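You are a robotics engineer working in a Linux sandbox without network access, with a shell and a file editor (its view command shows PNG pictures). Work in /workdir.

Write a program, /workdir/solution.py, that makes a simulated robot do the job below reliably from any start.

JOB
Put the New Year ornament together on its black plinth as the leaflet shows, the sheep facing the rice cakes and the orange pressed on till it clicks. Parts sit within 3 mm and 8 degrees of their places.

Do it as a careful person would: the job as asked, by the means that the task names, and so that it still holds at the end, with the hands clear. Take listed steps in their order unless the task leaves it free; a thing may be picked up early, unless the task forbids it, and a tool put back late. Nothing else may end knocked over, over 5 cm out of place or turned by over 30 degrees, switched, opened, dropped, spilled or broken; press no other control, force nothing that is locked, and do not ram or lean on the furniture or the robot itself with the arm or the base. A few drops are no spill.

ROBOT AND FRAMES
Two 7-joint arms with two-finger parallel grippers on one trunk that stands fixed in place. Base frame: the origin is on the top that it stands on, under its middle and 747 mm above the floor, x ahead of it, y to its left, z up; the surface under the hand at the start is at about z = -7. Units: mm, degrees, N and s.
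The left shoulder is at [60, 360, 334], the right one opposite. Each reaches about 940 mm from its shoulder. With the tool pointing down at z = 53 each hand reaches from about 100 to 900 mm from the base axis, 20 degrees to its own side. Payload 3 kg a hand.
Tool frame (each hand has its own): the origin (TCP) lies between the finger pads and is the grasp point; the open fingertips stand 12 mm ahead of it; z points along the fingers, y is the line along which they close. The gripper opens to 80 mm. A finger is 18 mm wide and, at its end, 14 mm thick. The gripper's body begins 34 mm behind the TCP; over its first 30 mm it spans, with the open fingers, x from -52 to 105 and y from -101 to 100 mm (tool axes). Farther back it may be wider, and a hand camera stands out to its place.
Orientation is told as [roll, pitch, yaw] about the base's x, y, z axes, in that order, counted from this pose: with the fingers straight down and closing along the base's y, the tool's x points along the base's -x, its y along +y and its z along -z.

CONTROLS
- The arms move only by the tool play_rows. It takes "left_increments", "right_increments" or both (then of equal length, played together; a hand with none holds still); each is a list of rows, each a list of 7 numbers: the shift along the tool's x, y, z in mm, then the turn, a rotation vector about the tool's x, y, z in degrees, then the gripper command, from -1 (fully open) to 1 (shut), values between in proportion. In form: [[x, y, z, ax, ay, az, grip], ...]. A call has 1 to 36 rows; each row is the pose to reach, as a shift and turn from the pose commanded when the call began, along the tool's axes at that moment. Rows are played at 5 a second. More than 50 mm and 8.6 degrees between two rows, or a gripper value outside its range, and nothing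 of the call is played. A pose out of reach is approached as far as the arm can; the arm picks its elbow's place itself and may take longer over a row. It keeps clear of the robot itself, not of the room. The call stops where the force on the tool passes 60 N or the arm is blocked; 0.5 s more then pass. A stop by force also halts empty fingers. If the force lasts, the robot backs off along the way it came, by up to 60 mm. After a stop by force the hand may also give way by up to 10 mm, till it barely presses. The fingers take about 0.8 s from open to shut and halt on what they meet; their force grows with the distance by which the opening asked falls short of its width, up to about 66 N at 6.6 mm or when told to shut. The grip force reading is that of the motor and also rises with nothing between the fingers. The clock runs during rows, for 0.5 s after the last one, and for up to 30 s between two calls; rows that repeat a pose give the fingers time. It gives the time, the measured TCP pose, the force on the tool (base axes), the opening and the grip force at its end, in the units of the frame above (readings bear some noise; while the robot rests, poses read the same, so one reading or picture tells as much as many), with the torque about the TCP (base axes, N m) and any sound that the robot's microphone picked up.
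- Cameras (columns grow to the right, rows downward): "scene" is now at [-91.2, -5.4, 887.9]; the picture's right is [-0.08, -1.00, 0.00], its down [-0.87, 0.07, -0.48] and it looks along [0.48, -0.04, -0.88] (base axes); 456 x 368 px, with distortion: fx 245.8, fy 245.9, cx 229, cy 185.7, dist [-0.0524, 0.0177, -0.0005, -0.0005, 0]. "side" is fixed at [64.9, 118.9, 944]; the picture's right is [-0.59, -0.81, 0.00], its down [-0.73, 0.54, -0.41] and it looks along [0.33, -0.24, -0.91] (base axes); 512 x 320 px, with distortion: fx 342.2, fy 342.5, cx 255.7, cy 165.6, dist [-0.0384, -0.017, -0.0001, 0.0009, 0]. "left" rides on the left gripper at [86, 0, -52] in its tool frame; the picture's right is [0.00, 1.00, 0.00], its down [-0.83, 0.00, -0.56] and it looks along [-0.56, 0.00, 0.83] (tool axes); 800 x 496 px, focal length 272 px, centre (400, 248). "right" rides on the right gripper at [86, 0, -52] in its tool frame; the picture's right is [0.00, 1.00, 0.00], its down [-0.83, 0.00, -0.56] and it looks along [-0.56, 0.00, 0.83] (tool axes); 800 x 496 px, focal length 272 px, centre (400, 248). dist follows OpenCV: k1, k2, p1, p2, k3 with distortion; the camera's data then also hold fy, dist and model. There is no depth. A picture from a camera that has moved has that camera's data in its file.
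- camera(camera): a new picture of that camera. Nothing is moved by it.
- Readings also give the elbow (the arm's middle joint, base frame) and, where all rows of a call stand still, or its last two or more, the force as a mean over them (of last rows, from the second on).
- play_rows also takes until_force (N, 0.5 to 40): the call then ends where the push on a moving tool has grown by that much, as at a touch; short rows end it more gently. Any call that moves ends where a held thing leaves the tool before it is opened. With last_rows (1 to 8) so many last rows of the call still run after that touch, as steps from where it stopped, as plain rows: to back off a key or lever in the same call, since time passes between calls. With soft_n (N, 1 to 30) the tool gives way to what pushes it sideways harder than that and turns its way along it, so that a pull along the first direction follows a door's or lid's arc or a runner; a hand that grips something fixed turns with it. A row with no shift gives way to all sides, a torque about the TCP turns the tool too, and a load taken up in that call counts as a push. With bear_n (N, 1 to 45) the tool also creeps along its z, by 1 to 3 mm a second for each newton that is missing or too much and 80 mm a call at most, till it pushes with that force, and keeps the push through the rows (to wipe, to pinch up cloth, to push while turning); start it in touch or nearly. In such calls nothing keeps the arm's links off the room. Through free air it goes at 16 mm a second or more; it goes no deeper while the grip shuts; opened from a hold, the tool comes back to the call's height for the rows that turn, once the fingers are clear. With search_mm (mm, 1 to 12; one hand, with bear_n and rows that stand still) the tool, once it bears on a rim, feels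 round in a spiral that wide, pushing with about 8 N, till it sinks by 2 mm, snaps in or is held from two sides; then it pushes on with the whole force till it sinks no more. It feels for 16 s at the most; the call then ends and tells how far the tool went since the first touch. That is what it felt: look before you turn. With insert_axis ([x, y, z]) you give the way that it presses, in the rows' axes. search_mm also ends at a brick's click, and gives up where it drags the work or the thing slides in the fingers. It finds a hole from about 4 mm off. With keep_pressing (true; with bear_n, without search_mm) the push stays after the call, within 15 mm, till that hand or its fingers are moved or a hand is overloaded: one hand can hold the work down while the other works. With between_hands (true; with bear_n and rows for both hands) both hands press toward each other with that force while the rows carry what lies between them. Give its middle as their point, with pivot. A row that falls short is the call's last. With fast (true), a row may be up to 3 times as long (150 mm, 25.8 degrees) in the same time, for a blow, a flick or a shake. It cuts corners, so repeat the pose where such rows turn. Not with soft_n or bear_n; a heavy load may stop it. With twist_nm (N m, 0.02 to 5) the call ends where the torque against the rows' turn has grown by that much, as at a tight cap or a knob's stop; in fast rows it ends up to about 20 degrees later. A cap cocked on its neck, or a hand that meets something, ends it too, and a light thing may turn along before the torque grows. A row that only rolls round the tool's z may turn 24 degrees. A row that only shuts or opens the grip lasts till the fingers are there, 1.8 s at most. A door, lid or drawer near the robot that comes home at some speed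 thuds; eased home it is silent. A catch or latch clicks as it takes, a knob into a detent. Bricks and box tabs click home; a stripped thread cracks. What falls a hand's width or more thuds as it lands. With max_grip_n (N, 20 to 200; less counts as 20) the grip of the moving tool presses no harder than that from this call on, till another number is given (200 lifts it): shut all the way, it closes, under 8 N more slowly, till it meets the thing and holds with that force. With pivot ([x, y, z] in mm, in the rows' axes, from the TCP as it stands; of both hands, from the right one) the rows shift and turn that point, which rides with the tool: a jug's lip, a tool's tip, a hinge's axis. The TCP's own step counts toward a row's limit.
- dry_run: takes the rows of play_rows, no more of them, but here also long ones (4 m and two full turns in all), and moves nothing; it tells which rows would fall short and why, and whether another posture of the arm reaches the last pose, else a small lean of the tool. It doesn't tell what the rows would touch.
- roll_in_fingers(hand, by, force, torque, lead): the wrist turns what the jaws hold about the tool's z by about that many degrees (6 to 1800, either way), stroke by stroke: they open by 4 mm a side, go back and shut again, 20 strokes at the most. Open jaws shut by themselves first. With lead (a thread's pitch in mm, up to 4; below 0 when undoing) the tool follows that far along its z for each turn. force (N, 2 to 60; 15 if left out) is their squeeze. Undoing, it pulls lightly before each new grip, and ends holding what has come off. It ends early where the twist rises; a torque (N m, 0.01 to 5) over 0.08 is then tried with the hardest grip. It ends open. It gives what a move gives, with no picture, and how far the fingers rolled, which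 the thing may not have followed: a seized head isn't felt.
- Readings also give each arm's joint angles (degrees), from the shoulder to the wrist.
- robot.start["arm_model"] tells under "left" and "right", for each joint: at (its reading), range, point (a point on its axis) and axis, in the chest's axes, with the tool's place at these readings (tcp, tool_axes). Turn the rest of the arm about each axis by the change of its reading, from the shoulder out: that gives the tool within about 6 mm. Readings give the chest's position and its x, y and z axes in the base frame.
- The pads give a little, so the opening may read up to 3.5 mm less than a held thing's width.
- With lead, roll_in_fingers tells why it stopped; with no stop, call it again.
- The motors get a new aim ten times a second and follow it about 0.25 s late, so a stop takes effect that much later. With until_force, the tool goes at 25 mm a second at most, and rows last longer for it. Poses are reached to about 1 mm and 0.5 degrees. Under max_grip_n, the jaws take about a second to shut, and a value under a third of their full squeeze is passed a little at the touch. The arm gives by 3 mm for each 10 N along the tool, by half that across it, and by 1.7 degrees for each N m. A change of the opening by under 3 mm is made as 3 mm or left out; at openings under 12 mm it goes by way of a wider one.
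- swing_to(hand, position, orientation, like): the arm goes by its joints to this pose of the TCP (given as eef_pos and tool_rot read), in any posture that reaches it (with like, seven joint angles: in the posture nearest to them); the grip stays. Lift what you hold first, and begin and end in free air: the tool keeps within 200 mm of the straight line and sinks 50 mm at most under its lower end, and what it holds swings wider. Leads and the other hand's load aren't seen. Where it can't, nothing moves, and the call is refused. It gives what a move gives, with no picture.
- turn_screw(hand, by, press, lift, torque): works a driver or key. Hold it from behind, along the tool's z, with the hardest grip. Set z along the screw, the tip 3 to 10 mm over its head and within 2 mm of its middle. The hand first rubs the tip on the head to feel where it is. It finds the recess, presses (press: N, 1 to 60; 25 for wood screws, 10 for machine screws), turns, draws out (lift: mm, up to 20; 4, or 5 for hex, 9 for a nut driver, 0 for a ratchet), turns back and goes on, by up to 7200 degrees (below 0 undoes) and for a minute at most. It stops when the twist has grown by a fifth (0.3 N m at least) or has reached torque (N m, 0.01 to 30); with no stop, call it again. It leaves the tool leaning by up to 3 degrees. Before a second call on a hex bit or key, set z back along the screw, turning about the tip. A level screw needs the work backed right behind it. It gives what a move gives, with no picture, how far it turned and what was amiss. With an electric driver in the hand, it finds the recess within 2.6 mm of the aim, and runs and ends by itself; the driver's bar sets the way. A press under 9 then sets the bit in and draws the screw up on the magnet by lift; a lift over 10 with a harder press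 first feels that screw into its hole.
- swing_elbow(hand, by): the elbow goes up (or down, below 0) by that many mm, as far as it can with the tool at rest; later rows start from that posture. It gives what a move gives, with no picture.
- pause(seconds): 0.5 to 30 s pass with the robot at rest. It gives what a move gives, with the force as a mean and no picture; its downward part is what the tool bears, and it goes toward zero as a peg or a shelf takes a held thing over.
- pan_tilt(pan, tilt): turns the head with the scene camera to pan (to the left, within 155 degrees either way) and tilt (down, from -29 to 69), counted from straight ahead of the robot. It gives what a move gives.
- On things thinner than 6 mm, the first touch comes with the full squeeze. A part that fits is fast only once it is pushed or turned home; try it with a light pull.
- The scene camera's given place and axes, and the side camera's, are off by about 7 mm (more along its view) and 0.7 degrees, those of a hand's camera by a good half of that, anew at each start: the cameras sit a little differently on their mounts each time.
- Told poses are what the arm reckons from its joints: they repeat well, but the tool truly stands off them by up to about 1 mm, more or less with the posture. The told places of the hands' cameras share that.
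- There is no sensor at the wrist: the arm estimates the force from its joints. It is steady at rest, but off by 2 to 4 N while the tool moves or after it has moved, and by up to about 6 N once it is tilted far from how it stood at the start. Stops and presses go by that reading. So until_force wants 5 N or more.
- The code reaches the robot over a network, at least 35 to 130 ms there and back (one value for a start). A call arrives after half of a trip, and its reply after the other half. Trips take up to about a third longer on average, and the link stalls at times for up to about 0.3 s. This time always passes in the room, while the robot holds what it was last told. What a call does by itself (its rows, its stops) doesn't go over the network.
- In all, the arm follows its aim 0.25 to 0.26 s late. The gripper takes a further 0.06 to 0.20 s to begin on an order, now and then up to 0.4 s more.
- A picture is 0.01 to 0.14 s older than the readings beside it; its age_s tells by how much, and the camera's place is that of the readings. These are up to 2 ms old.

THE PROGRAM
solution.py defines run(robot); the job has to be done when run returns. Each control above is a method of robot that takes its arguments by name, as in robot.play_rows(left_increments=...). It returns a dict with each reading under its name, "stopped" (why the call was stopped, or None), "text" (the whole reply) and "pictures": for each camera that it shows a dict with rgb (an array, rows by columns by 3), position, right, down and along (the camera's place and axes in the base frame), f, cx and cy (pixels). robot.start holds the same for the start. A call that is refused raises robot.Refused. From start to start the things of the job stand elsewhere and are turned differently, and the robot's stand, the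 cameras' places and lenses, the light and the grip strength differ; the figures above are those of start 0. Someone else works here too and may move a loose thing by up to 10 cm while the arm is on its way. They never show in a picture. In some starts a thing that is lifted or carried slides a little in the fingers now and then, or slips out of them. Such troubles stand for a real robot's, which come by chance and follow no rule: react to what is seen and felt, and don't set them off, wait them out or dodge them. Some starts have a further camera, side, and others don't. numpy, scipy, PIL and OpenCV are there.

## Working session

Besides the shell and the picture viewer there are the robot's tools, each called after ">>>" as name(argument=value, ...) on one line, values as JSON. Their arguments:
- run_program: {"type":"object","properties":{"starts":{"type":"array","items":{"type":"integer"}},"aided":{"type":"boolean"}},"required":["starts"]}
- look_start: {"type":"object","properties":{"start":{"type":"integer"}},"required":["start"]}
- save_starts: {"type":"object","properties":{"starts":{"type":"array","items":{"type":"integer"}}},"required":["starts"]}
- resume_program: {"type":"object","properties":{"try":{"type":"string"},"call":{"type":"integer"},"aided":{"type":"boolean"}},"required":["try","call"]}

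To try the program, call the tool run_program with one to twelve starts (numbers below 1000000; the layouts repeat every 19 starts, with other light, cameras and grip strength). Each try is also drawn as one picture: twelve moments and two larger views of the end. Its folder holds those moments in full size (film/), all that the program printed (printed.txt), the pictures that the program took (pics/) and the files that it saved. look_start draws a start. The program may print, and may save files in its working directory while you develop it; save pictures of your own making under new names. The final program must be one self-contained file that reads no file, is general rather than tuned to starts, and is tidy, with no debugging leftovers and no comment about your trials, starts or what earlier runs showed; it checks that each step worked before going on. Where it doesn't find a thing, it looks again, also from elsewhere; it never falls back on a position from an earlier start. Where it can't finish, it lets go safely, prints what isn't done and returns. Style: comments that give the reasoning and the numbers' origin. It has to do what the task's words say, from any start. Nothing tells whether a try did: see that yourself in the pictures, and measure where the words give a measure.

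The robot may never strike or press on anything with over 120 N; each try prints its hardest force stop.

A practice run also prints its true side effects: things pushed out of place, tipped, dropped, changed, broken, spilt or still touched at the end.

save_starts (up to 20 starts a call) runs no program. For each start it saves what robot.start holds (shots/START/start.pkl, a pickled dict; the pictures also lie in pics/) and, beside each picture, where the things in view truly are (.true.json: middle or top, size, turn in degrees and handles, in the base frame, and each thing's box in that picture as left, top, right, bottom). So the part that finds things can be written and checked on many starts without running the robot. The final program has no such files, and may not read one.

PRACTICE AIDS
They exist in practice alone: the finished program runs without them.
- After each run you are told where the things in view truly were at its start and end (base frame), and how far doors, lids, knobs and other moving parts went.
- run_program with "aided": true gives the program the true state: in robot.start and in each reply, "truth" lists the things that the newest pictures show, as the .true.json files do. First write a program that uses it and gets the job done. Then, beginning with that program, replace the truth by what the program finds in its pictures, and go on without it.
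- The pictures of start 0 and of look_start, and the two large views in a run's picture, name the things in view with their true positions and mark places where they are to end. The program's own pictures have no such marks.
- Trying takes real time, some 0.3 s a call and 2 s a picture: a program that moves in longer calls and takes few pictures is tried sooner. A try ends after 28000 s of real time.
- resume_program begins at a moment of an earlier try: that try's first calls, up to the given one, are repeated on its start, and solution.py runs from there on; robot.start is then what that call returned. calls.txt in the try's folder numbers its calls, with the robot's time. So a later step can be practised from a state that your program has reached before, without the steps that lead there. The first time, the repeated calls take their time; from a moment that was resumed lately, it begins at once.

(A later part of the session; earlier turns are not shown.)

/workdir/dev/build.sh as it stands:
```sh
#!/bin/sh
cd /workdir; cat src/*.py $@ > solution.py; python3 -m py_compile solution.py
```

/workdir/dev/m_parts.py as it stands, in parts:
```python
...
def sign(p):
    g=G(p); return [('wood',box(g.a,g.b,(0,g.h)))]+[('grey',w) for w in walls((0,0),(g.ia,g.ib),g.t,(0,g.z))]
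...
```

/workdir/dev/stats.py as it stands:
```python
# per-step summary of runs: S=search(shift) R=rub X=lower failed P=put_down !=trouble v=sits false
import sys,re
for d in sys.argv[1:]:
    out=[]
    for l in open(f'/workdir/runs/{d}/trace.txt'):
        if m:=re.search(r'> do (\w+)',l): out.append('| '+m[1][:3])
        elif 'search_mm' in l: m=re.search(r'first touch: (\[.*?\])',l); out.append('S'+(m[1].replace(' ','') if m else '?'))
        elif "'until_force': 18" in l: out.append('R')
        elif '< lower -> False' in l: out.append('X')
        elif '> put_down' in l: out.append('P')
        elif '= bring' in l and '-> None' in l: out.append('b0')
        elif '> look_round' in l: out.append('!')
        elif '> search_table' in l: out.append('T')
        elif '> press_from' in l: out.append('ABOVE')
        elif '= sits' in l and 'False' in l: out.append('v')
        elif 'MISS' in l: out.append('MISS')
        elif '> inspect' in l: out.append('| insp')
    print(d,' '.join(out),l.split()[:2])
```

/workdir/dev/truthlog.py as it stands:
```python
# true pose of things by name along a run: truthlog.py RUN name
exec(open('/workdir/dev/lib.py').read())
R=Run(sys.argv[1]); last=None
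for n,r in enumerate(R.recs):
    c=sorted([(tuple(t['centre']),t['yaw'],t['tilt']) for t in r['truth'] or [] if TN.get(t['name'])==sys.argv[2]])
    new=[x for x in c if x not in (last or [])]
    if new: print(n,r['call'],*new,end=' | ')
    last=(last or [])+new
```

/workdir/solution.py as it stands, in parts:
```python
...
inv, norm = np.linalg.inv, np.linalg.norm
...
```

>>> run_program(starts=[63,64,65,66,67,68,69,70,71,72,73,74])

```text
start 63: the program ran to its end; ended at 551 s after 359 calls; force stops 0; side effects: none; picture: runs/023_start63/film.png
truly, at the start (base frame, mm): ornament plinth middle [274.0, -64.0, 46.0], turned -106.0 degrees; large rice cake middle [295.0, 161.0, 13.0], turned -81.0 degrees; small rice cake middle [360.0, -244.0, 11.0], turned -86.0 degrees; gold screen middle [472.0, -298.0, 56.0], turned -86.0 degrees; bamboo decoration middle [255.0, 242.0, 40.0], turned -170.0 degrees; bamboo decoration middle [438.0, -337.0, 40.0], turned 97.0 degrees; greeting sign middle [383.0, 176.0, 32.0], turned -81.0 degrees; clay sheep middle [429.0, -228.0, 21.0], turned -28.0 degrees; wooden orange middle [342.0, 322.0, 8.0], turned 33.0 degrees; ornament leaflet middle [592.0, 2.0, 129.0], turned -79.0 degrees; yuzu soap middle [610.0, 534.0, 8.0], turned -81.0 degrees; blue t-shirt middle [414.0, 499.0, 8.0], its own corners (two of the hem, then the upper outer ends) [[529.0, 541.0, 8.0], [539.0, 475.0, 5.0], [454.0, 431.0, 6.0], [435.0, 576.0, 8.0]], the middle of its top edge [537.0, 519.0, 4.0], 27% lying open; gold screen board middle [410.0, -283.0, 8.0], turned -86.0 degrees; rice cake board middle [330.0, 205.0, 8.0], turned -81.0 degrees
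truly, at the end (base frame, mm): ornament plinth middle [275.0, -65.0, 46.0], turned -106.0 degrees; large rice cake middle [264.0, -62.0, 56.0], turned -91.0 degrees; small rice cake middle [264.0, -62.0, 76.0], turned -166.0 degrees; gold screen middle [323.0, -79.0, 70.0], turned -106.0 degrees; bamboo decoration middle [319.0, 3.0, 53.0], turned -104.0 degrees; bamboo decoration middle [277.0, -147.0, 53.0], turned -107.0 degrees; greeting sign middle [258.0, 15.0, 46.0], turned -106.0 degrees; clay sheep middle [220.0, -124.0, 34.0], turned -106.0 degrees; wooden orange middle [264.0, -62.0, 97.0], turned 82.0 degrees
The ornament is together.

start 64: the program ran to its end; ended at 633 s after 431 calls; force stops 0; side effects: none; picture: runs/023_start64/film.png
truly, at the start (base frame, mm): 
truly, at the end (base frame, mm): ornament plinth middle [277.0, -13.0, 45.0], turned 173.0 degrees; large rice cake middle [279.0, -1.0, 56.0], turned 151.0 degrees; small rice cake middle [279.0, -1.0, 76.0], turned 137.0 degrees; gold screen middle [271.0, -65.0, 69.0], turned 173.0 degrees; bamboo decoration middle [354.0, -48.0, 53.0], turned 174.0 degrees; bamboo decoration middle [194.0, -28.0, 53.0], turned 174.0 degrees; greeting sign middle [358.0, 16.0, 45.0], turned 173.0 degrees; clay sheep middle [210.0, 34.0, 33.0], turned 173.0 degrees; wooden orange middle [279.0, -1.0, 97.0], turned 39.0 degrees
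sheep: the sheep is not where it was
The ornament is together.

start 65: the program ran to its end; ended at 668 s after 420 calls; force stops 0; side effects: none; picture: runs/023_start65/film.png
truly, at the start (base frame, mm): ornament plinth middle [285.0, 75.0, 42.0], turned -159.0 degrees; large rice cake middle [354.0, 273.0, 10.0], turned -106.0 degrees; small rice cake middle [224.0, -152.0, 8.0], turned -99.0 degrees; gold screen middle [321.0, -231.0, 53.0], turned -99.0 degrees; bamboo decoration middle [433.0, 329.0, 37.0], turned -157.0 degrees; bamboo decoration middle [272.0, -228.0, 37.0], turned 168.0 degrees; greeting sign middle [440.0, 248.0, 29.0], turned -106.0 degrees; clay sheep middle [186.0, -241.0, 18.0], turned 71.0 degrees; wooden orange middle [350.0, 380.0, 10.0], turned 35.0 degrees; ornament leaflet middle [572.0, 70.0, 126.0], turned -104.0 degrees; blue t-shirt middle [603.0, 525.0, 5.0], its own corners (two of the hem, then the upper outer ends) [[725.0, 517.0, 5.0], [708.0, 453.0, 2.0], [613.0, 447.0, 3.0], [652.0, 587.0, 5.0]], the middle of its top edge [724.0, 495.0, 1.0], 27% lying open; rice cake board middle [405.0, 297.0, 5.0], turned -106.0 degrees; yuzu soap middle [797.0, 479.0, 22.0], turned -108.0 degrees
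truly, at the end (base frame, mm): ornament plinth middle [286.0, 79.0, 42.0], turned -160.0 degrees; large rice cake middle [282.0, 90.0, 53.0], turned -179.0 degrees; small rice cake middle [282.0, 89.0, 73.0], turned 143.0 degrees; gold screen middle [304.0, 31.0, 66.0], turned -160.0 degrees; bamboo decoration middle [367.0, 83.0, 50.0], turned -157.0 degrees; bamboo decoration middle [221.0, 28.0, 50.0], turned -160.0 degrees; greeting sign middle [341.0, 139.0, 42.0], turned -160.0 degrees; clay sheep middle [206.0, 89.0, 31.0], turned -160.0 degrees; wooden orange middle [282.0, 89.0, 94.0], turned -31.0 degrees
The ornament is together.

start 66: the program ran to its end; ended at 602 s after 385 calls; force stops 0; side effects: none; picture: runs/023_start66/film.png
truly, at the start (base frame, mm): ornament plinth middle [251.0, -52.0, 47.0], turned 103.0 degrees; large rice cake middle [281.0, 172.0, 13.0], turned -90.0 degrees; small rice cake middle [264.0, -238.0, 12.0], turned -95.0 degrees; gold screen middle [370.0, -312.0, 59.0], turned -95.0 degrees; bamboo decoration middle [345.0, 248.0, 42.0], turned -9.0 degrees; bamboo decoration middle [236.0, -386.0, 36.0], turned -136.0 degrees; greeting sign middle [374.0, 172.0, 34.0], turned -90.0 degrees; clay sheep middle [333.0, -251.0, 22.0], turned -133.0 degrees; wooden orange middle [402.0, 251.0, 14.0], turned 45.0 degrees; yuzu soap middle [652.0, 469.0, 9.0], turned -90.0 degrees; blue t-shirt middle [453.0, 466.0, 7.0], its own corners (two of the hem, then the upper outer ends) [[573.0, 489.0, 8.0], [573.0, 422.0, 5.0], [481.0, 393.0, 6.0], [485.0, 538.0, 8.0]], the middle of its top edge [577.0, 466.0, 4.0], 27% lying open; ornament leaflet middle [544.0, -40.0, 129.0], turned -90.0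 degrees; rice cake board middle [325.0, 211.0, 8.0], turned -90.0 degrees; gold screen board middle [309.0, -286.0, 8.0], turned -95.0 degrees
truly, at the end (base frame, mm): ornament plinth middle [250.0, -52.0, 47.0], turned 103.0 degrees; large rice cake middle [262.0, -49.0, 59.0], turned 23.0 degrees; small rice cake middle [262.0, -50.0, 79.0], turned 154.0 degrees; gold screen middle [199.0, -64.0, 72.0], turned 103.0 degrees; bamboo decoration middle [244.0, -137.0, 55.0], turned 104.0 degrees; bamboo decoration middle [207.0, 21.0, 55.0], turned 103.0 degrees; greeting sign middle [306.0, -117.0, 47.0], turned 103.0 degrees; clay sheep middle [272.0, 29.0, 36.0], turned 103.0 degrees; wooden orange middle [262.0, -49.0, 101.0], turned 51.0 degrees
The ornament is together.

start 67: the program ran to its end; ended at 522 s after 353 calls; force stops 1, the hardest at 60 N; side effects: none; picture: runs/023_start67/film.png
truly, at the start (base frame, mm): ornament plinth middle [225.0, -92.0, 43.0], turned -77.0 degrees; large rice cake middle [249.0, 115.0, 9.0], turned -66.0 degrees; small rice cake middle [299.0, -319.0, 7.0], turned -53.0 degrees; gold screen middle [430.0, -302.0, 55.0], turned -53.0 degrees; bamboo decoration middle [178.0, 89.0, 32.0], turned -77.0 degrees; bamboo decoration middle [441.0, -403.0, 32.0], turned -78.0 degrees; greeting sign middle [336.0, 154.0, 29.0], turned -66.0 degrees; clay sheep middle [369.0, -347.0, 17.0], turned 68.0 degrees; wooden orange middle [187.0, 197.0, 9.0], turned -166.0 degrees; ornament leaflet middle [542.0, -27.0, 124.0], turned -78.0 degrees; gold screen board middle [366.0, -325.0, 3.0], turned -53.0 degrees; rice cake board middle [274.0, 170.0, 3.0], turned -66.0 degrees; yuzu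 soap middle [536.0, 494.0, 11.0], turned -78.0 degrees
truly, at the end (base frame, mm): ornament plinth middle [225.0, -93.0, 43.0], turned -77.0 degrees; large rice cake middle [213.0, -96.0, 55.0], turned -102.0 degrees; small rice cake middle [213.0, -96.0, 76.0], turned 42.0 degrees; gold screen middle [277.0, -80.0, 69.0], turned -77.0 degrees; bamboo decoration middle [268.0, -168.0, 52.0], turned -76.0 degrees; bamboo decoration middle [232.0, -6.0, 52.0], turned -79.0 degrees; greeting sign middle [169.0, -25.0, 43.0], turned -77.0 degrees; clay sheep middle [202.0, -174.0, 31.0], turned -77.0 degrees; wooden orange middle [213.0, -95.0, 98.0], turned 12.0 degrees
The ornament is together.

start 68: the program ran to its end; ended at 595 s after 379 calls; force stops 1, the hardest at 60 N; side effects: none; picture: runs/023_start68/film.png
truly, at the start (base frame, mm): 
truly, at the end (base frame, mm): ornament plinth middle [279.0, -52.0, 43.0], turned 83.0 degrees; large rice cake middle [291.0, -53.0, 54.0], turned 26.0 degrees; small rice cake middle [291.0, -54.0, 74.0], turned 126.0 degrees; gold screen middle [228.0, -45.0, 67.0], turned 83.0 degrees; bamboo decoration middle [265.0, 31.0, 51.0], turned 82.0 degrees; bamboo decoration middle [244.0, -128.0, 51.0], turned 84.0 degrees; greeting sign middle [308.0, -132.0, 43.0], turned 83.0 degrees; clay sheep middle [327.0, 16.0, 31.0], turned 83.0 degrees; wooden orange middle [291.0, -53.0, 96.0], turned -14.0 degrees
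large cake: the large cake is not where it was
The ornament is together.

start 69: the program ran to its end; ended at 647 s after 415 calls; force stops 0; side effects: none; picture: runs/023_start69/film.png
truly, at the start (base frame, mm): ornament plinth middle [260.0, -5.0, 44.0], turned -127.0 degrees; large rice cake middle [229.0, 200.0, 11.0], turned -97.0 degrees; small rice cake middle [270.0, -232.0, 9.0], turned -100.0 degrees; gold screen middle [369.0, -313.0, 56.0], turned -100.0 degrees; bamboo decoration middle [162.0, 259.0, 33.0], turned -146.0 degrees; bamboo decoration middle [329.0, -332.0, 39.0], turned -26.0 degrees; greeting sign middle [321.0, 189.0, 31.0], turned -97.0 degrees; clay sheep middle [201.0, -202.0, 13.0], turned -44.0 degrees; wooden orange middle [356.0, 328.0, 6.0], turned 24.0 degrees; ornament leaflet middle [518.0, 4.0, 127.0], turned -85.0 degrees; blue t-shirt middle [380.0, 499.0, 5.0], its own corners (two of the hem, then the upper outer ends) [[497.0, 533.0, 5.0], [503.0, 467.0, 2.0], [415.0, 429.0, 3.0], [405.0, 574.0, 5.0]], the middle of its top edge [504.0, 511.0, 1.0], 27% lying open; yuzu soap middle [578.0, 521.0, 6.0], turned -85.0 degrees; rice cake board middle [277.0, 234.0, 6.0], turned -97.0 degrees
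truly, at the end (base frame, mm): ornament plinth middle [260.0, -7.0, 44.0], turned -127.0 degrees; large rice cake middle [251.0, 1.0, 56.0], turned -149.0 degrees; small rice cake middle [251.0, 0.0, 76.0], turned -76.0 degrees; gold screen middle [302.0, -39.0, 69.0], turned -127.0 degrees; bamboo decoration middle [231.0, -86.0, 52.0], turned -128.0 degrees; bamboo decoration middle [329.0, 42.0, 52.0], turned -127.0 degrees; greeting sign middle [274.0, 77.0, 44.0], turned -127.0 degrees; clay sheep middle [185.0, -41.0, 33.0], turned -127.0 degrees; wooden orange middle [251.0, 0.0, 97.0], turned 72.0 degrees
The ornament is together.

start 70: the program ran to its end; ended at 712 s after 426 calls; force stops 0; side effects: none; picture: runs/023_start70/film.png
truly, at the start (base frame, mm): ornament plinth middle [299.0, -70.0, 44.0], turned -145.0 degrees; large rice cake middle [293.0, 112.0, 10.0], turned -89.0 degrees; small rice cake middle [294.0, -326.0, 8.0], turned -95.0 degrees; gold screen middle [402.0, -399.0, 56.0], turned -95.0 degrees; bamboo decoration middle [331.0, 275.0, 33.0], turned 3.0 degrees; bamboo decoration middle [398.0, -225.0, 33.0], turned 62.0 degrees; greeting sign middle [388.0, 114.0, 30.0], turned -89.0 degrees; clay sheep middle [268.0, -406.0, 18.0], turned -171.0 degrees; wooden orange middle [397.0, 190.0, 10.0], turned -105.0 degrees; ornament leaflet middle [565.0, -67.0, 125.0], turned -88.0 degrees; rice cake board middle [337.0, 153.0, 5.0], turned -89.0 degrees; blue t-shirt middle [459.0, 430.0, 4.0], its own corners (two of the hem, then the upper outer ends) [[579.0, 455.0, 4.0], [580.0, 389.0, 1.0], [489.0, 357.0, 2.0], [490.0, 503.0, 4.0]], the middle of its top edge [584.0, 433.0, 0.0], 27%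 lying open; yuzu soap middle [658.0, 437.0, 4.0], turned -89.0 degrees; gold screen board middle [339.0, -374.0, 5.0], turned -95.0 degrees
truly, at the end (base frame, mm): ornament plinth middle [300.0, -70.0, 44.0], turned -145.0 degrees; large rice cake middle [292.0, -60.0, 56.0], turned -171.0 degrees; small rice cake middle [292.0, -60.0, 76.0], turned 155.0 degrees; gold screen middle [331.0, -114.0, 69.0], turned -145.0 degrees; bamboo decoration middle [247.0, -139.0, 52.0], turned -146.0 degrees; bamboo decoration middle [382.0, -44.0, 52.0], turned -143.0 degrees; greeting sign middle [340.0, 7.0, 44.0], turned -145.0 degrees; clay sheep middle [216.0, -80.0, 32.0], turned -145.0 degrees; wooden orange middle [293.0, -60.0, 98.0], turned -25.0 degrees
The ornament is together.

start 71: the program ran to its end; ended at 852 s after 646 calls; force stops 0; side effects: none; picture: runs/023_start71/film.png
truly, at the start (base frame, mm): 
truly, at the end (base frame, mm): ornament plinth middle [269.0, -15.0, 44.0], turned -177.0 degrees; large rice cake middle [269.0, -4.0, 55.0], turned -101.0 degrees; small rice cake middle [269.0, -4.0, 74.0], turned -105.0 degrees; gold screen middle [272.0, -65.0, 68.0], turned -177.0 degrees; bamboo decoration middle [194.0, -43.0, 52.0], turned -177.0 degrees; bamboo decoration middle [347.0, -35.0, 52.0], turned -175.0 degrees; greeting sign middle [340.0, 26.0, 44.0], turned -177.0 degrees; clay sheep middle [198.0, 18.0, 33.0], turned -177.0 degrees; wooden orange middle [269.0, -4.0, 95.0], turned 130.0 degrees
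sign: the sign slid in the fingers as it was lifted
The ornament is together.

start 72: the program ran to its end; ended at 581 s after 398 calls; force stops 0; side effects: none; picture: runs/023_start72/film.png
truly, at the start (base frame, mm): ornament plinth middle [273.0, 44.0, 50.0], turned -3.0 degrees; large rice cake middle [392.0, 205.0, 16.0], turned -1.0 degrees; small rice cake middle [304.0, -303.0, 14.0], turned -1.0 degrees; gold screen middle [370.0, -190.0, 61.0], turned -1.0 degrees; bamboo decoration middle [465.0, 285.0, 38.0], turned -149.0 degrees; bamboo decoration middle [455.0, -258.0, 38.0], turned -81.0 degrees; greeting sign middle [393.0, 299.0, 36.0], turned -1.0 degrees; clay sheep middle [232.0, -178.0, 18.0], turned -63.0 degrees; wooden orange middle [245.0, 309.0, 10.0], turned -76.0 degrees; ornament leaflet middle [575.0, 21.0, 131.0], turned -94.0 degrees; blue t-shirt middle [482.0, 507.0, 10.0], its own corners (two of the hem, then the upper outer ends) [[602.0, 529.0, 10.0], [601.0, 462.0, 7.0], [510.0, 433.0, 8.0], [515.0, 579.0, 10.0]], the middle of its top edge [606.0, 506.0, 6.0], 27% lying open; yuzu soap middle [681.0, 508.0, 10.0], turned -91.0 degrees
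truly, at the end (base frame, mm): ornament plinth middle [274.0, 46.0, 50.0], turned -3.0 degrees; large rice cake middle [273.0, 34.0, 61.0], turned 10.0 degrees; small rice cake middle [273.0, 34.0, 82.0], turned 56.0 degrees; gold screen middle [276.0, 100.0, 75.0], turned -3.0 degrees; bamboo decoration middle [193.0, 75.0, 58.0], turned -1.0 degrees; bamboo decoration middle [357.0, 68.0, 58.0], turned -4.0 degrees; greeting sign middle [195.0, 10.0, 50.0], turned -2.0 degrees; clay sheep middle [347.0, 3.0, 38.0], turned -3.0 degrees; wooden orange middle [274.0, 34.0, 104.0], turned -157.0 degrees
small cake: the small cake is not where it was
The ornament is together.

start 73: the program ran to its end; ended at 584 s after 402 calls; force stops 0; side effects: none; picture: runs/023_start73/film.png
truly, at the start (base frame, mm): ornament plinth middle [285.0, 115.0, 41.0], turned 17.0 degrees; large rice cake middle [319.0, 306.0, 9.0], turned -108.0 degrees; small rice cake middle [212.0, -63.0, 7.0], turned -109.0 degrees; gold screen middle [294.0, -154.0, 51.0], turned -109.0 degrees; bamboo decoration middle [418.0, 443.0, 30.0], turned -96.0 degrees; bamboo decoration middle [176.0, -221.0, 30.0], turned 171.0 degrees; greeting sign middle [403.0, 279.0, 28.0], turned -108.0 degrees; clay sheep middle [253.0, -114.0, 17.0], turned -56.0 degrees; wooden orange middle [496.0, 344.0, 4.0], turned -174.0 degrees; ornament leaflet middle [543.0, 74.0, 125.0], turned -107.0 degrees; blue t-shirt middle [570.0, 565.0, 3.0], its own corners (two of the hem, then the upper outer ends) [[692.0, 557.0, 4.0], [675.0, 493.0, 1.0], [580.0, 487.0, 2.0], [619.0, 627.0, 4.0]], the middle of its top edge [690.0, 535.0, 0.0], 27% lying open; rice cake board middle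 [370.0, 328.0, 3.0], turned -108.0 degrees
truly, at the end (base frame, mm): ornament plinth middle [286.0, 116.0, 41.0], turned 17.0 degrees; large rice cake middle [289.0, 106.0, 51.0], turned -177.0 degrees; small rice cake middle [289.0, 105.0, 71.0], turned -105.0 degrees; gold screen middle [271.0, 164.0, 64.0], turned 17.0 degrees; bamboo decoration middle [205.0, 117.0, 48.0], turned 19.0 degrees; bamboo decoration middle [353.0, 162.0, 48.0], turned 16.0 degrees; greeting sign middle [227.0, 59.0, 41.0], turned 17.0 degrees; clay sheep middle [364.0, 101.0, 30.0], turned 17.0 degrees; wooden orange middle [289.0, 105.0, 91.0], turned 137.0 degrees
screen: the screen is turned another way than it seemed
The ornament is together.

start 74: the program ran to its end; ended at 615 s after 407 calls; force stops 0; side effects: none; picture: runs/023_start74/film.png
truly, at the start (base frame, mm): 
truly, at the end (base frame, mm): ornament plinth middle [310.0, -102.0, 46.0], turned 113.0 degrees; large rice cake middle [321.0, -97.0, 57.0], turned -171.0 degrees; small rice cake middle [321.0, -97.0, 77.0], turned 69.0 degrees; gold screen middle [263.0, -123.0, 70.0], turned 113.0 degrees; bamboo decoration middle [255.0, -38.0, 54.0], turned 113.0 degrees; bamboo decoration middle [319.0, -185.0, 54.0], turned 113.0 degrees; greeting sign middle [375.0, -155.0, 46.0], turned 113.0 degrees; clay sheep middle [316.0, -20.0, 34.0], turned 113.0 degrees; wooden orange middle [321.0, -97.0, 98.0], turned -180.0 degrees
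The ornament is together.
```

```bash
cd /workdir; export OMP_NUM_THREADS=1; cp solution.py dev/solution_023.py
cat > dev/endscore.py <<'EOF'
# stdin lines: start then 9 x (x y z yaw) in the order plinth, large, small, screen, bamboo, bamboo, sign, sheep, orange
import sys, numpy as np
names='lar sma scr bam bam sig she ora'.split()
for l in sys.stdin:
    if not l.strip(): continue
    v=l.replace(';',' ').split(); a=np.array(v[1:],float).reshape(9,4); p=a[0]; t=np.radians(p[3]); R=np.array([[np.cos(t),-np.sin(t)],[np.sin(t),np.cos(t)]])
    rel=np.c_[(a[1:,:2]-p[:2])@R,a[1:,2]-p[2]]
    g=np.array([(0,-12,63.5),(0,-12,84.5),(0,54,77.3),(83,26,60.2),(83,26,60.2),(-78,-40,51.8),(74.7,-40,39.9),(0,-12,106.2)])-(0,0,52)
    g[3:5,0]*=np.sign(rel[3:5,0]); s=(rel*g).sum()/(g*g).sum(); e=np.linalg.norm(rel-s*g,axis=1); y=(a[1:,3]-p[3]+180)%360-180
    print(v[0],'s=%.3f'%s,'worst %.1f mm (%s)'%(e.max(),names[e.argmax()]),'%.0f deg'%np.abs(y[2:7]).max(),'orange dz %.1f'%(rel-s*g)[7,2])
EOF
python3 dev/endscore.py <<'EOF'
63 275 -65 46 -106; 264 -62 56 -91; 264 -62 76 -166; 323 -79 70 -106; 319 3 53 -104; 277 -147 53 -107; 258 15 46 -106; 220 -124 34 -106; 264 -62 97 82
64 277 -13 45 173; 279 -1 56 151; 279 -1 76 137; 271 -65 69 173; 354 -48 53 174; 194 -28 53 174; 358 16 45 173; 210 34 33 173; 279 -1 97 39
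65 286 79 42 -160; 282 90 53 0; 282 89 73 0; 304 31 66 -160; 367 83 50 -157; 221 28 50 -160; 341 139 42 -160; 206 89 31 -160; 282 89 94 0
66 250 -52 47 103; 262 -49 59 0; 262 -50 79 0; 199 -64 72 103; 244 -137 55 104; 207 21 55 103; 306 -117 47 103; 272 29 36 103; 262 -49 101 0
67 225 -93 43 -77; 213 -96 55 0; 213 -96 76 0; 277 -80 69 -77; 268 -168 52 -76; 232 -6 52 -79; 169 -25 43 -77; 202 -174 31 -77; 213 -95 98 0
68 279 -52 43 83; 291 -53 54 0; 291 -54 74 0; 228 -45 67 83; 265 31 51 82; 244 -128 51 84; 308 -132 43 83; 327 16 31 83; 291 -53 96 0
69 260 -7 44 -127; 251 1 56 0; 251 0 76 0; 302 -39 69 -127; 231 -86 52 -128; 329 42 52 -127; 274 77 44 -127; 185 -41 33 -127; 251 0 97 0
70 300 -70 44 -145; 292 -60 56 0; 292 -60 76 0; 331 -114 69 -145; 247 -139 52 -146; 382 -44 52 -143; 340 7 44 -145; 216 -80 32 -145; 293 -60 98 0
71 269 -15 44 -177; 269 -4 55 0; 269 -4 74 0; 272 -65 68 -177; 194 -43 52 -177; 347 -35 52 -175; 340 26 44 -177; 198 18 33 -177; 269 -4 95 0
72 274 46 50 -3; 273 34 61 0; 273 34 82 0; 276 100 75 -3; 193 75 58 -1; 357 68 58 -4; 195 10 50 -2; 347 3 38 -3; 274 34 104 0
73 286 116 41 17; 289 106 51 0; 289 105 71 0; 271 164 64 17; 205 117 48 19; 353 162 48 16; 227 59 41 17; 364 101 30 17; 289 105 91 0
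74 310 -102 46 113; 321 -97 57 0; 321 -97 77 0; 263 -123 70 113; 255 -38 54 113; 319 -185 54 113; 375 -155 46 113; 316 -20 34 113; 321 -97 98 0
EOF
ls runs/023_start67 runs/023_start67/pics | head -30; grep -n -v -E "play_rows$|swing_to$|camera$|dry_run$" runs/023_start67/calls.txt | head
```

```text
63 s=0.938 worst 2.1 mm (she) 2 deg orange dz 0.2
64 s=0.971 worst 1.2 mm (sig) 1 deg orange dz -0.6
65 s=0.943 worst 1.7 mm (she) 3 deg orange dz 0.9
66 s=0.982 worst 1.2 mm (she) 1 deg orange dz 0.8
67 s=1.001 worst 1.3 mm (bam) 2 deg orange dz 0.7
68 s=0.969 worst 1.3 mm (scr) 1 deg orange dz 0.5
69 s=0.973 worst 1.3 mm (lar) 1 deg orange dz 0.3
70 s=0.995 worst 1.3 mm (lar) 2 deg orange dz 0.1
71 s=0.928 worst 0.9 mm (ora) 2 deg orange dz 0.7
72 s=0.992 worst 1.2 mm (she) 2 deg orange dz 0.2
73 s=0.932 worst 1.0 mm (lar) 2 deg orange dz -0.5
74 s=0.963 worst 1.6 mm (she) 0 deg orange dz -0.2
runs/023_start67:
calls.txt
film
film.png
pics
printed.txt
solution.py

runs/023_start67/pics:
000_left.json
000_left.png
000_right.json
000_right.png
000_scene.json
000_scene.png
000_side.json
000_side.png
014_left.json
014_left.png
018_left.json
018_left.png
022_left.json
022_left.png
027_left.json
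027_left.png
033_left.json
033_left.png
041_left.json
041_left.png
046_left.json
```

View /workdir/runs/023_start71/film.png

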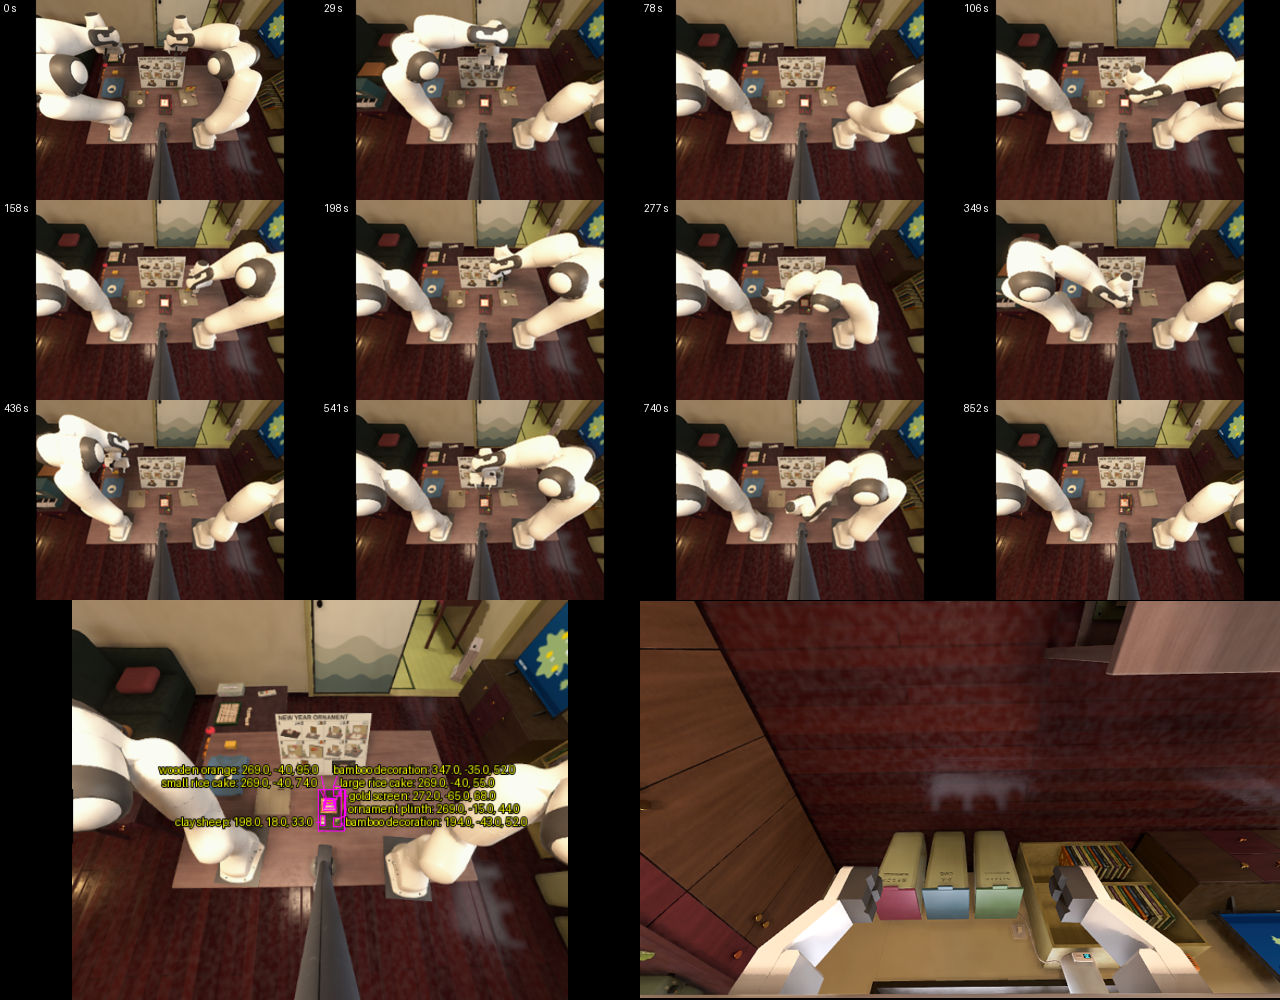

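```bash
cd /workdir; dev/build.sh dev/trace.py
```

```text
(no output)
```

>>> run_program(starts=[67,68,71,65], aided=true)

```text
start 67: the program ran to its end; ended at 510 s after 348 calls; force stops 0; side effects: none; picture: runs/024_start67/film.png
truly, at the start (base frame, mm): ornament plinth middle [225.0, -92.0, 43.0], turned -77.0 degrees; large rice cake middle [249.0, 115.0, 9.0], turned -66.0 degrees; small rice cake middle [299.0, -319.0, 7.0], turned -53.0 degrees; gold screen middle [430.0, -302.0, 55.0], turned -53.0 degrees; bamboo decoration middle [178.0, 89.0, 32.0], turned -77.0 degrees; bamboo decoration middle [441.0, -403.0, 32.0], turned -78.0 degrees; greeting sign middle [336.0, 154.0, 29.0], turned -66.0 degrees; clay sheep middle [369.0, -347.0, 17.0], turned 68.0 degrees; wooden orange middle [187.0, 197.0, 9.0], turned -166.0 degrees; ornament leaflet middle [542.0, -27.0, 124.0], turned -78.0 degrees; gold screen board middle [366.0, -325.0, 3.0], turned -53.0 degrees; rice cake board middle [274.0, 170.0, 3.0], turned -66.0 degrees; yuzu soap middle [536.0, 494.0, 11.0], turned -78.0 degrees
truly, at the end (base frame, mm): ornament plinth middle [224.0, -93.0, 43.0], turned -78.0 degrees; large rice cake middle [212.0, -96.0, 55.0], turned -99.0 degrees; small rice cake middle [212.0, -96.0, 76.0], turned 159.0 degrees; gold screen middle [277.0, -81.0, 69.0], turned -78.0 degrees; bamboo decoration middle [232.0, -6.0, 52.0], turned -79.0 degrees; bamboo decoration middle [267.0, -168.0, 52.0], turned -77.0 degrees; greeting sign middle [168.0, -25.0, 43.0], turned -78.0 degrees; clay sheep middle [201.0, -174.0, 31.0], turned -77.0 degrees; wooden orange middle [212.0, -95.0, 98.0], turned 3.0 degrees
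The ornament is together.

start 68: the program ran to its end; ended at 579 s after 371 calls; force stops 0; side effects: none; picture: runs/024_start68/film.png
truly, at the start (base frame, mm): 
truly, at the end (base frame, mm): ornament plinth middle [279.0, -52.0, 43.0], turned 83.0 degrees; large rice cake middle [291.0, -53.0, 54.0], turned -1.0 degrees; small rice cake middle [291.0, -54.0, 74.0], turned 132.0 degrees; gold screen middle [227.0, -45.0, 67.0], turned 83.0 degrees; bamboo decoration middle [264.0, 32.0, 51.0], turned 82.0 degrees; bamboo decoration middle [244.0, -128.0, 51.0], turned 84.0 degrees; greeting sign middle [309.0, -132.0, 43.0], turned 83.0 degrees; clay sheep middle [327.0, 16.0, 31.0], turned 83.0 degrees; wooden orange middle [291.0, -53.0, 96.0], turned -3.0 degrees
The ornament is together.

start 71: the program ran to its end; ended at 834 s after 678 calls; force stops 0; side effects: none; picture: runs/024_start71/film.png
truly, at the start (base frame, mm): 
truly, at the end (base frame, mm): ornament plinth middle [271.0, -15.0, 44.0], turned -178.0 degrees; large rice cake middle [270.0, -4.0, 55.0], turned -100.0 degrees; small rice cake middle [270.0, -4.0, 74.0], turned 83.0 degrees; gold screen middle [272.0, -64.0, 68.0], turned -178.0 degrees; bamboo decoration middle [195.0, -42.0, 52.0], turned -177.0 degrees; bamboo decoration middle [348.0, -36.0, 52.0], turned -178.0 degrees; greeting sign middle [341.0, 25.0, 44.0], turned -178.0 degrees; clay sheep middle [200.0, 20.0, 33.0], turned -178.0 degrees; wooden orange middle [270.0, -4.0, 95.0], turned -116.0 degrees
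the small cake slipped out of the fingers
sheep: the sheep would not go in from this grip
The ornament is together.

start 65: the program ran to its end; ended at 626 s after 403 calls; force stops 0; side effects: none; picture: runs/024_start65/film.png
truly, at the start (base frame, mm): ornament plinth middle [285.0, 75.0, 42.0], turned -159.0 degrees; large rice cake middle [354.0, 273.0, 10.0], turned -106.0 degrees; small rice cake middle [224.0, -152.0, 8.0], turned -99.0 degrees; gold screen middle [321.0, -231.0, 53.0], turned -99.0 degrees; bamboo decoration middle [433.0, 329.0, 37.0], turned -157.0 degrees; bamboo decoration middle [272.0, -228.0, 37.0], turned 168.0 degrees; greeting sign middle [440.0, 248.0, 29.0], turned -106.0 degrees; clay sheep middle [186.0, -241.0, 18.0], turned 71.0 degrees; wooden orange middle [350.0, 380.0, 10.0], turned 35.0 degrees; ornament leaflet middle [572.0, 70.0, 126.0], turned -104.0 degrees; blue t-shirt middle [603.0, 525.0, 5.0], its own corners (two of the hem, then the upper outer ends) [[725.0, 517.0, 5.0], [708.0, 453.0, 2.0], [613.0, 447.0, 3.0], [652.0, 587.0, 5.0]], the middle of its top edge [724.0, 495.0, 1.0], 27% lying open; rice cake board middle [405.0, 297.0, 5.0], turned -106.0 degrees; yuzu soap middle [797.0, 479.0, 22.0], turned -108.0 degrees
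truly, at the end (base frame, mm): ornament plinth middle [286.0, 78.0, 42.0], turned -159.0 degrees; large rice cake middle [282.0, 89.0, 53.0], turned -54.0 degrees; small rice cake middle [282.0, 89.0, 73.0], turned 78.0 degrees; gold screen middle [304.0, 30.0, 66.0], turned -159.0 degrees; bamboo decoration middle [368.0, 84.0, 50.0], turned -157.0 degrees; bamboo decoration middle [222.0, 27.0, 50.0], turned -159.0 degrees; greeting sign middle [341.0, 140.0, 42.0], turned -160.0 degrees; clay sheep middle [206.0, 88.0, 31.0], turned -159.0 degrees; wooden orange middle [282.0, 89.0, 94.0], turned 50.0 degrees
The ornament is together.
```

```bash
cd /workdir; export OMP_NUM_THREADS=1; python3 dev/stats.py 024_start67 024_start68 024_start71 024_start65 | cut -c1-400; cat dev/tr.sh; grep -n -E "> (do|take|insert|lower|put_down|look_round|search|press|verify)|! |< (lower|calibrate|survey)" runs/024_start71/trace.txt | cut -c1-170 | head -120
```

```text
024_start67 | scr | bam | bam | lar | sma | ora | sig | she | insp ['342', '113']
024_start68 | scr | bam | bam | lar | sma | ora | sig | she | insp ['365', '112']
024_start71 | scr | bam | bam | lar | sma | ora T T T T T | sig | she X X X P R ! | insp ['673', '148']
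024_start65 | scr | bam | bam | lar | sma | ora ABOVE | sig | she P | insp ['399', '191']
#!/bin/bash
# tr.sh RUN 'from-regex' N [skip] : compact trace
grep -v "fit fitted\|look_at\|= way_to.*-> (\|= feel\|recheck.*-> () \|= fetch.*True\|< aim\|> aim\|watch_plinth\|> verify\|fit sits\|= misfit" /workdir/runs/$1/trace.txt | sed -n "/$2/,\$p" | sed -E "s/hand would fall short: row [0-9, ]+/ /; s/hand out of reach, approached as far as the arm can: row [0-9, ]+/ OOR /; s/the force on the tool changed by as much as w/TOUCH/; s/\{'until_force': ([0-9.]+)\}/uf\1/; s/ +/ /g; s/\. / /g; s/-0 /0 /g; s/; another posture.*//" | cut -c1-${W:-200} | tail -n +${4:-1} | head -$3
17:  31   21    < calibrate -> None [-2.98  0.2  -1.71 -0.24  0.35 -0.1 ]
38:  70   31    < calibrate -> None [-3.03 -0.11 -1.26 -0.39  0.1   0.06]
53:  81   60  < survey -> None scale 0.926 table -3.7 plinth[ 268.9  -16.7   -3.7   -0.    -0.  -176.8] screen tray[ 365.5 -234.1   -3.1    0.1   -0.3  -80.2] sign tray[3
54:  81   60  > do screen
55:  85   60    > take screen[ 428.2 -241.8    2.7    0.3   -0.4  -80.2] Pick(right [ 18. -30.   0. 137.   0.  73.  98.] grip[ 0.   0.  81.5  0.   0.  -0.   0. ] w5.7)
66:  95   61    > insert right screen
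84: 104   63      > lower right [271.5 -66.1  14.9   3.2   0.    0.    0. ] 11.11 [7]
87: 108   63      < lower -> True 
89: 111   63      > verify screen (view25)
92: 111   63  > do bamboo
93: 115   64    > take bamboo[ 437.  -116.5   -3.    -0.2   -0.2  148.5] Pick(right [ 33. -30.   0. 137.   0.  73.   5.] grip[   1.2   -0.7   51.2 -120.     0.    -0.    
105: 126   66    > insert right bamboo
126: 134   68      > lower right [346.6 -36.5  14.9   3.1   0.    0.    0. ] 8.33 [7]
129: 138   68      < lower -> True 
131: 141   68      > verify bamboo (view33)
134: 141   69  > do bamboo
135: 146   70    > take bamboo[ 292.5  367.7   -3.    -0.1    0.1 -154.8] Pick(right [  74.  -30.    0.  137.    0.   73. -131.] grip[ 1.3  1.4 53.   0.   0.  15.  -0. ] 
148: 157   72    > insert right bamboo
173: 165   75      > lower right [193.4 -44.6  15.2   3.1   0.    0.    0. ] 8.33 [7]
176: 169   75      < lower -> True 
178: 172   75      > verify bamboo (view41)
181: 172   76  > do large cake
182: 177   78    > take large cake[269.9 228.7   1.9   0.1   0.3   3.1] Pick(right [ 74. -30.   0. 137.   0.  73. -64.] grip[ 2.8  0.  20.8  0.   0.  15.  -0. ] w51.8)
193: 188   79    > insert right large cake
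214: 196   80      > lower right [268.1  -5.2  44.6 -56.9   0.    0.    0. ] 48.16 [7]
217: 200   80      < lower -> True 
219: 203   80      > verify large cake (view49)
222: 203   81  > do small cake
223: 215   81    > take small cake[ 312.8 -200.8    1.9    0.4    0.3 -176.4] Pick(left [ 66. -30.   0. 137.   0.  73.  24.] grip[ 0.   0.  13.3  0.   0.  -0.   0. ] w40.
235: 226   82    > insert left small cake
254: 235   83      > lower left [268.6  -4.8  65.3 -71.8   0.    0.    0. ] 26.86 [7]
257: 240   83        ! feel the small cake slipped out of the fingers
258: 240   83        ! lower the small cake slipped out of the fingers
260: 243   83      > verify small cake (view57)
263: 243   83  > do orange
266: 243   85    > search_table 0
287: 279   91    > search_table 1
309: 311   96    > search_table 2
331: 344  102    > search_table 3
352: 377  108    > search_table 4
372: 413  112    > take orange[ 377.8  173.6   -3.5    0.1   -0.  -169.8] Pick(right [  34.  -30.   30.  137.    0.   73. -193.] grip[ 5.5  0.  20.6  0.   0.  30.  -0. ] 
384: 424  113    > insert right orange
405: 432  114      > lower right [268.2  -5.7  83.8 -26.8   0.    0.    0. ] 9.26 [7]
408: 436  114      < lower -> True 
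409: 436  114      > press right (22)
413: 440  114      > verify orange (view105)
416: 440  114  > do sign
417: 444  115    > take sign[357.5 237.8   2.5   0.1  -0.1 -84.3] Pick(right [  41.  -30.   30.  137.    0.   73. -199.] grip[ -1.3   0.   53.9   0.    0.  -15.    0. ] w
428: 455  115    > insert right sign
446: 463  116      > lower right [338.3  24.8  15.    3.2   0.    0.    0. ] 11.11 [7]
449: 467  116      < lower -> True 
451: 470  116      > verify sign (view113)
454: 470  116  > do sheep
455: 475  118    > take sheep[ 378.9 -287.1    2.3   -0.2    0.2   61. ] Pick(right [ 18. -30.   0. 137.   0.  73. -43.] grip[ 4.2  0.  30.   0.   0.  15.  -0. ] w20.2)
467: 486  119    > insert right sheep
488: 494  121      > lower right [194.   16.1  17.5   3.4 165.7   9.9  -0. ] 6.48 [7]
538: 534  126      < lower -> False 
559: 542  128      > lower right [194.5  16.3  17.3   3.2 165.7   9.4  -0. ] 6.48 ((0, 0), (2, 1.30), (-2, -1.30), (2, -1.30), (-2, 1.30))
595: 572  132      < lower -> False 
616: 580  134      > lower right [194.7  16.8  17.6   3.1 165.8   8.8  -0. ] 6.48 ((0, 0), (4, 0), (-4, 0), (0, 2.40), (0, -2.40))
652: 610  137      < lower -> False 
653: 610  137      > put_down right [194.7  17.   15.2   3.1   0.    0.    0. ]
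666: 617  138        > lower right [328.8 147.8  -3.7   3.1   0.    0.    0. ] 16.67
676: 623  139        < lower -> True 
678: 626  139      ! insert the sheep would not go in from this grip
679: 626  139    > look_round
688: 641  142    > take sheep[ 327.7  148.2   -3.6    0.4   -0.1 -176.8] Pick(right [  66.  -30.    0.  137.    0.   73. -117.] grip[ 4.2  0.  30.   0.   0.  15.  -0. ] w
700: 652  143    > insert right sheep
721: 660  145      > lower right [197.5  19.3  17.5   2.  165.9   5.7  -0. ] 6.48 [7]
724: 662  145      < lower -> True 
726: 665  145      > verify sheep (view158)
736: 673  146    > verify screen (view159)
739: 673  146    > verify bamboo (view159)
742: 673  147    > verify bamboo (view159)
745: 673  148    > verify sign (view159)
748: 673  148    > verify sheep (view159)
```

```bash
cd /workdir; export OMP_NUM_THREADS=1; sed -n 39,53p runs/024_start71/trace.txt | grep -v look_at | cut -c1-160; sed -n 263,372p runs/024_start71/trace.txt | grep -E "find|fetch|recheck|settle" | cut -c1-190; python3 dev/truthlog.py 024_start71 orange | head -5; cat dev/show.py
```

```text
  71   31    = way_to right [382.2 -30.  225.5   0.    0.   34.   -0. ] -> (([293.4 -47.2 181.3 130.    0.4   0.   -0. ]), [21], ()) 
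  76   32    = way_to right [ 442.2 -200.   225.5    0.     0.    34.    -0. ] -> ((), ([393.6 -63.7 225.6   0.   -0.1  33.9   0. ], [405.7 -97.8 225.6   0.   -
  79   32    = way_to right [ 442.2 -380.   225.5    0.     0.    34.    -0. ] -> ((), ([ 442.1 -236.9  225.     0.1    0.1   33.9   -0. ], [ 442.1 -272.7  225.
  81   35    = find tray map -> (0.62, tray[ 365.5 -234.1   -4.8   -0.2   -0.    99.8]) 
  81   41    = find tray map -> (0.68, tray[307.6 269.8  -4.9  -0.2   0.   95.8]) 
  81   47    = find bamboo map -> (0.62, bamboo[ 437.  -116.5   -3.    -0.2   -0.2  148.5]) 
  81   49    = find bamboo map -> (0.57, bamboo[ 292.5  367.7   -3.    -0.1    0.1 -154.8]) 
  81   51    = find large cake map -> (0.80, large cake[269.9 228.7   1.9   0.1   0.3   3.1]) 
  81   52    = find small cake map -> (0.80, small cake[ 312.8 -200.8    1.9    0.4    0.3 -176.4]) 
  81   53    = find orange map -> (0.66, orange[377.8 173.7  -3.3  -0.1  -0.    3.6]) 
  81   60    = find sheep map -> (0.49, sheep[ 378.9 -287.1    2.3   -0.2    0.2   61. ]) 
  81   60  < survey -> None scale 0.926 table -3.7 plinth[ 268.9  -16.7   -3.7   -0.    -0.  -176.8] screen tray[ 365.5 -234.1   -3.1    0.1   -0.3  -80.2] sign
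 243   84    = fetch orange[377.8 173.7  -3.3  -0.1  -0.    3.6] [24] -> False 
 243   85    = fetch sign[357.5 237.8   2.5   0.1  -0.1 -84.3] () -> False 
 279   86      = recheck [8] -> () 
 279   89      = find orange map -> (0.61, orange[377.7 173.9  -4.7  -0.   -0.1 172.2]) 
 279   90    = fetch orange[377.7 173.9  -4.7  -0.   -0.1 172.2] [24] -> False 
 279   91    = fetch sign[357.5 237.8   2.5   0.1  -0.1 -84.3] () -> False 
 311   92      = recheck [8] -> () 
 311   94      = find orange map -> (0.71, orange[378.2 173.5  -3.1   0.2  -0.1 -12.6]) 
 311   95    = fetch orange[378.2 173.5  -3.1   0.2  -0.1 -12.6] [24] -> False 
 311   96    = fetch sign[357.5 237.8   2.5   0.1  -0.1 -84.3] () -> False 
 344   97      = recheck [8] -> () 
 344  100      = find orange map -> (0.68, orange[377.9 174.   -3.6   0.3  -0.    0.8]) 
 344  101    = fetch orange[377.9 174.   -3.6   0.3  -0.    0.8] [24] -> False 
 344  102    = fetch sign[357.5 237.8   2.5   0.1  -0.1 -84.3] () -> False 
 377  103      = recheck [8] -> () 
 377  106      = find orange map -> (0.67, orange[377.9 174.1  -3.    0.2  -0.1   2. ]) 
 377  107    = fetch orange[377.9 174.1  -3.    0.2  -0.1   2. ] [24] -> False 
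 377  108    = fetch sign[357.5 237.8   2.5   0.1  -0.1 -84.3] () -> False 
 409  109      = recheck [8] -> () 
 409  111      = find orange map -> (0.66, orange[ 377.8  173.6   -3.5    0.1   -0.  -169.8]) 
0 11 ((378.0, 174.0, 7.0), -17.0, 0) | 101 424 ((378.0, 174.0, 37.0), -17.0, 0) | 102 428 ((269.0, -5.0, 142.0), -114.0, 1) | 103 430 ((269.0, -5.0, 128.0), -114.0, 0) | 104 432 ((268.0, -5.0, 110.0), -115.0, 1) | 105 440 ((268.0, -5.0, 95.0), -114.0, 0) | 125 521 ((267.0, -5.0, 95.0), -114.0, 0) | 127 533 ((268.0, -5.0, 95.0), -115.0, 0) | 141 597 ((270.0, -5.0, 95.0), -115.0, 0) | 143 609 ((270.0, -4.0, 95.0), -116.0, 0) | # show.py RUN n [n...] : views with the next state's models drawn; n may be like 12:3 (zoom 3 on the held part) or 12f (full, clean)
exec(open('/workdir/dev/lib.py').read())
R=Run(sys.argv[1]); ims=[]
for a in sys.argv[2:]:
    n=int(a.split(':')[0].rstrip('f')); v=R.view(n); sc=R.scene(n+1); h=R.held(n,sc); things=sc.others()+([h] if h else [])
    z=float(a.split(':')[1]) if ':' in a else 1
    im=np.clip(v.rgb*min(2,245/np.percentile(v.rgb,99)),0,255).astype('u1'); im=cv2.resize(im,None,fx=z,fy=z,interpolation=cv2.INTER_CUBIC)
    if 'f' not in a:
        for t in things:
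            for p in (v.project(Edges(t,v,1,[o for o in things if o is not t],2).points)+.5)*z-.5: cv2.circle(im,tuple(np.round(p).astype(int).tolist()),0 if z<3 else 1,(0,255,255),-1)
    if z>1:
        c=(v.project(h.middle if h else carry(v.tool,(0,0,60)))*z).astype(int); w=260; c=np.clip(c,w,(im.shape[1]-w,im.shape[0]-w)); im=im[c[1]-w:c[1]+w,c[0]-w:c[0]+w]
    im=np.ascontiguousarray(im[::-1,::-1]); cv2.putText(im,str(n),(5,20),0,.7,(255,255,0),2); ims.append(im)
sheet(ims,'/workdir/v/a.png')
```

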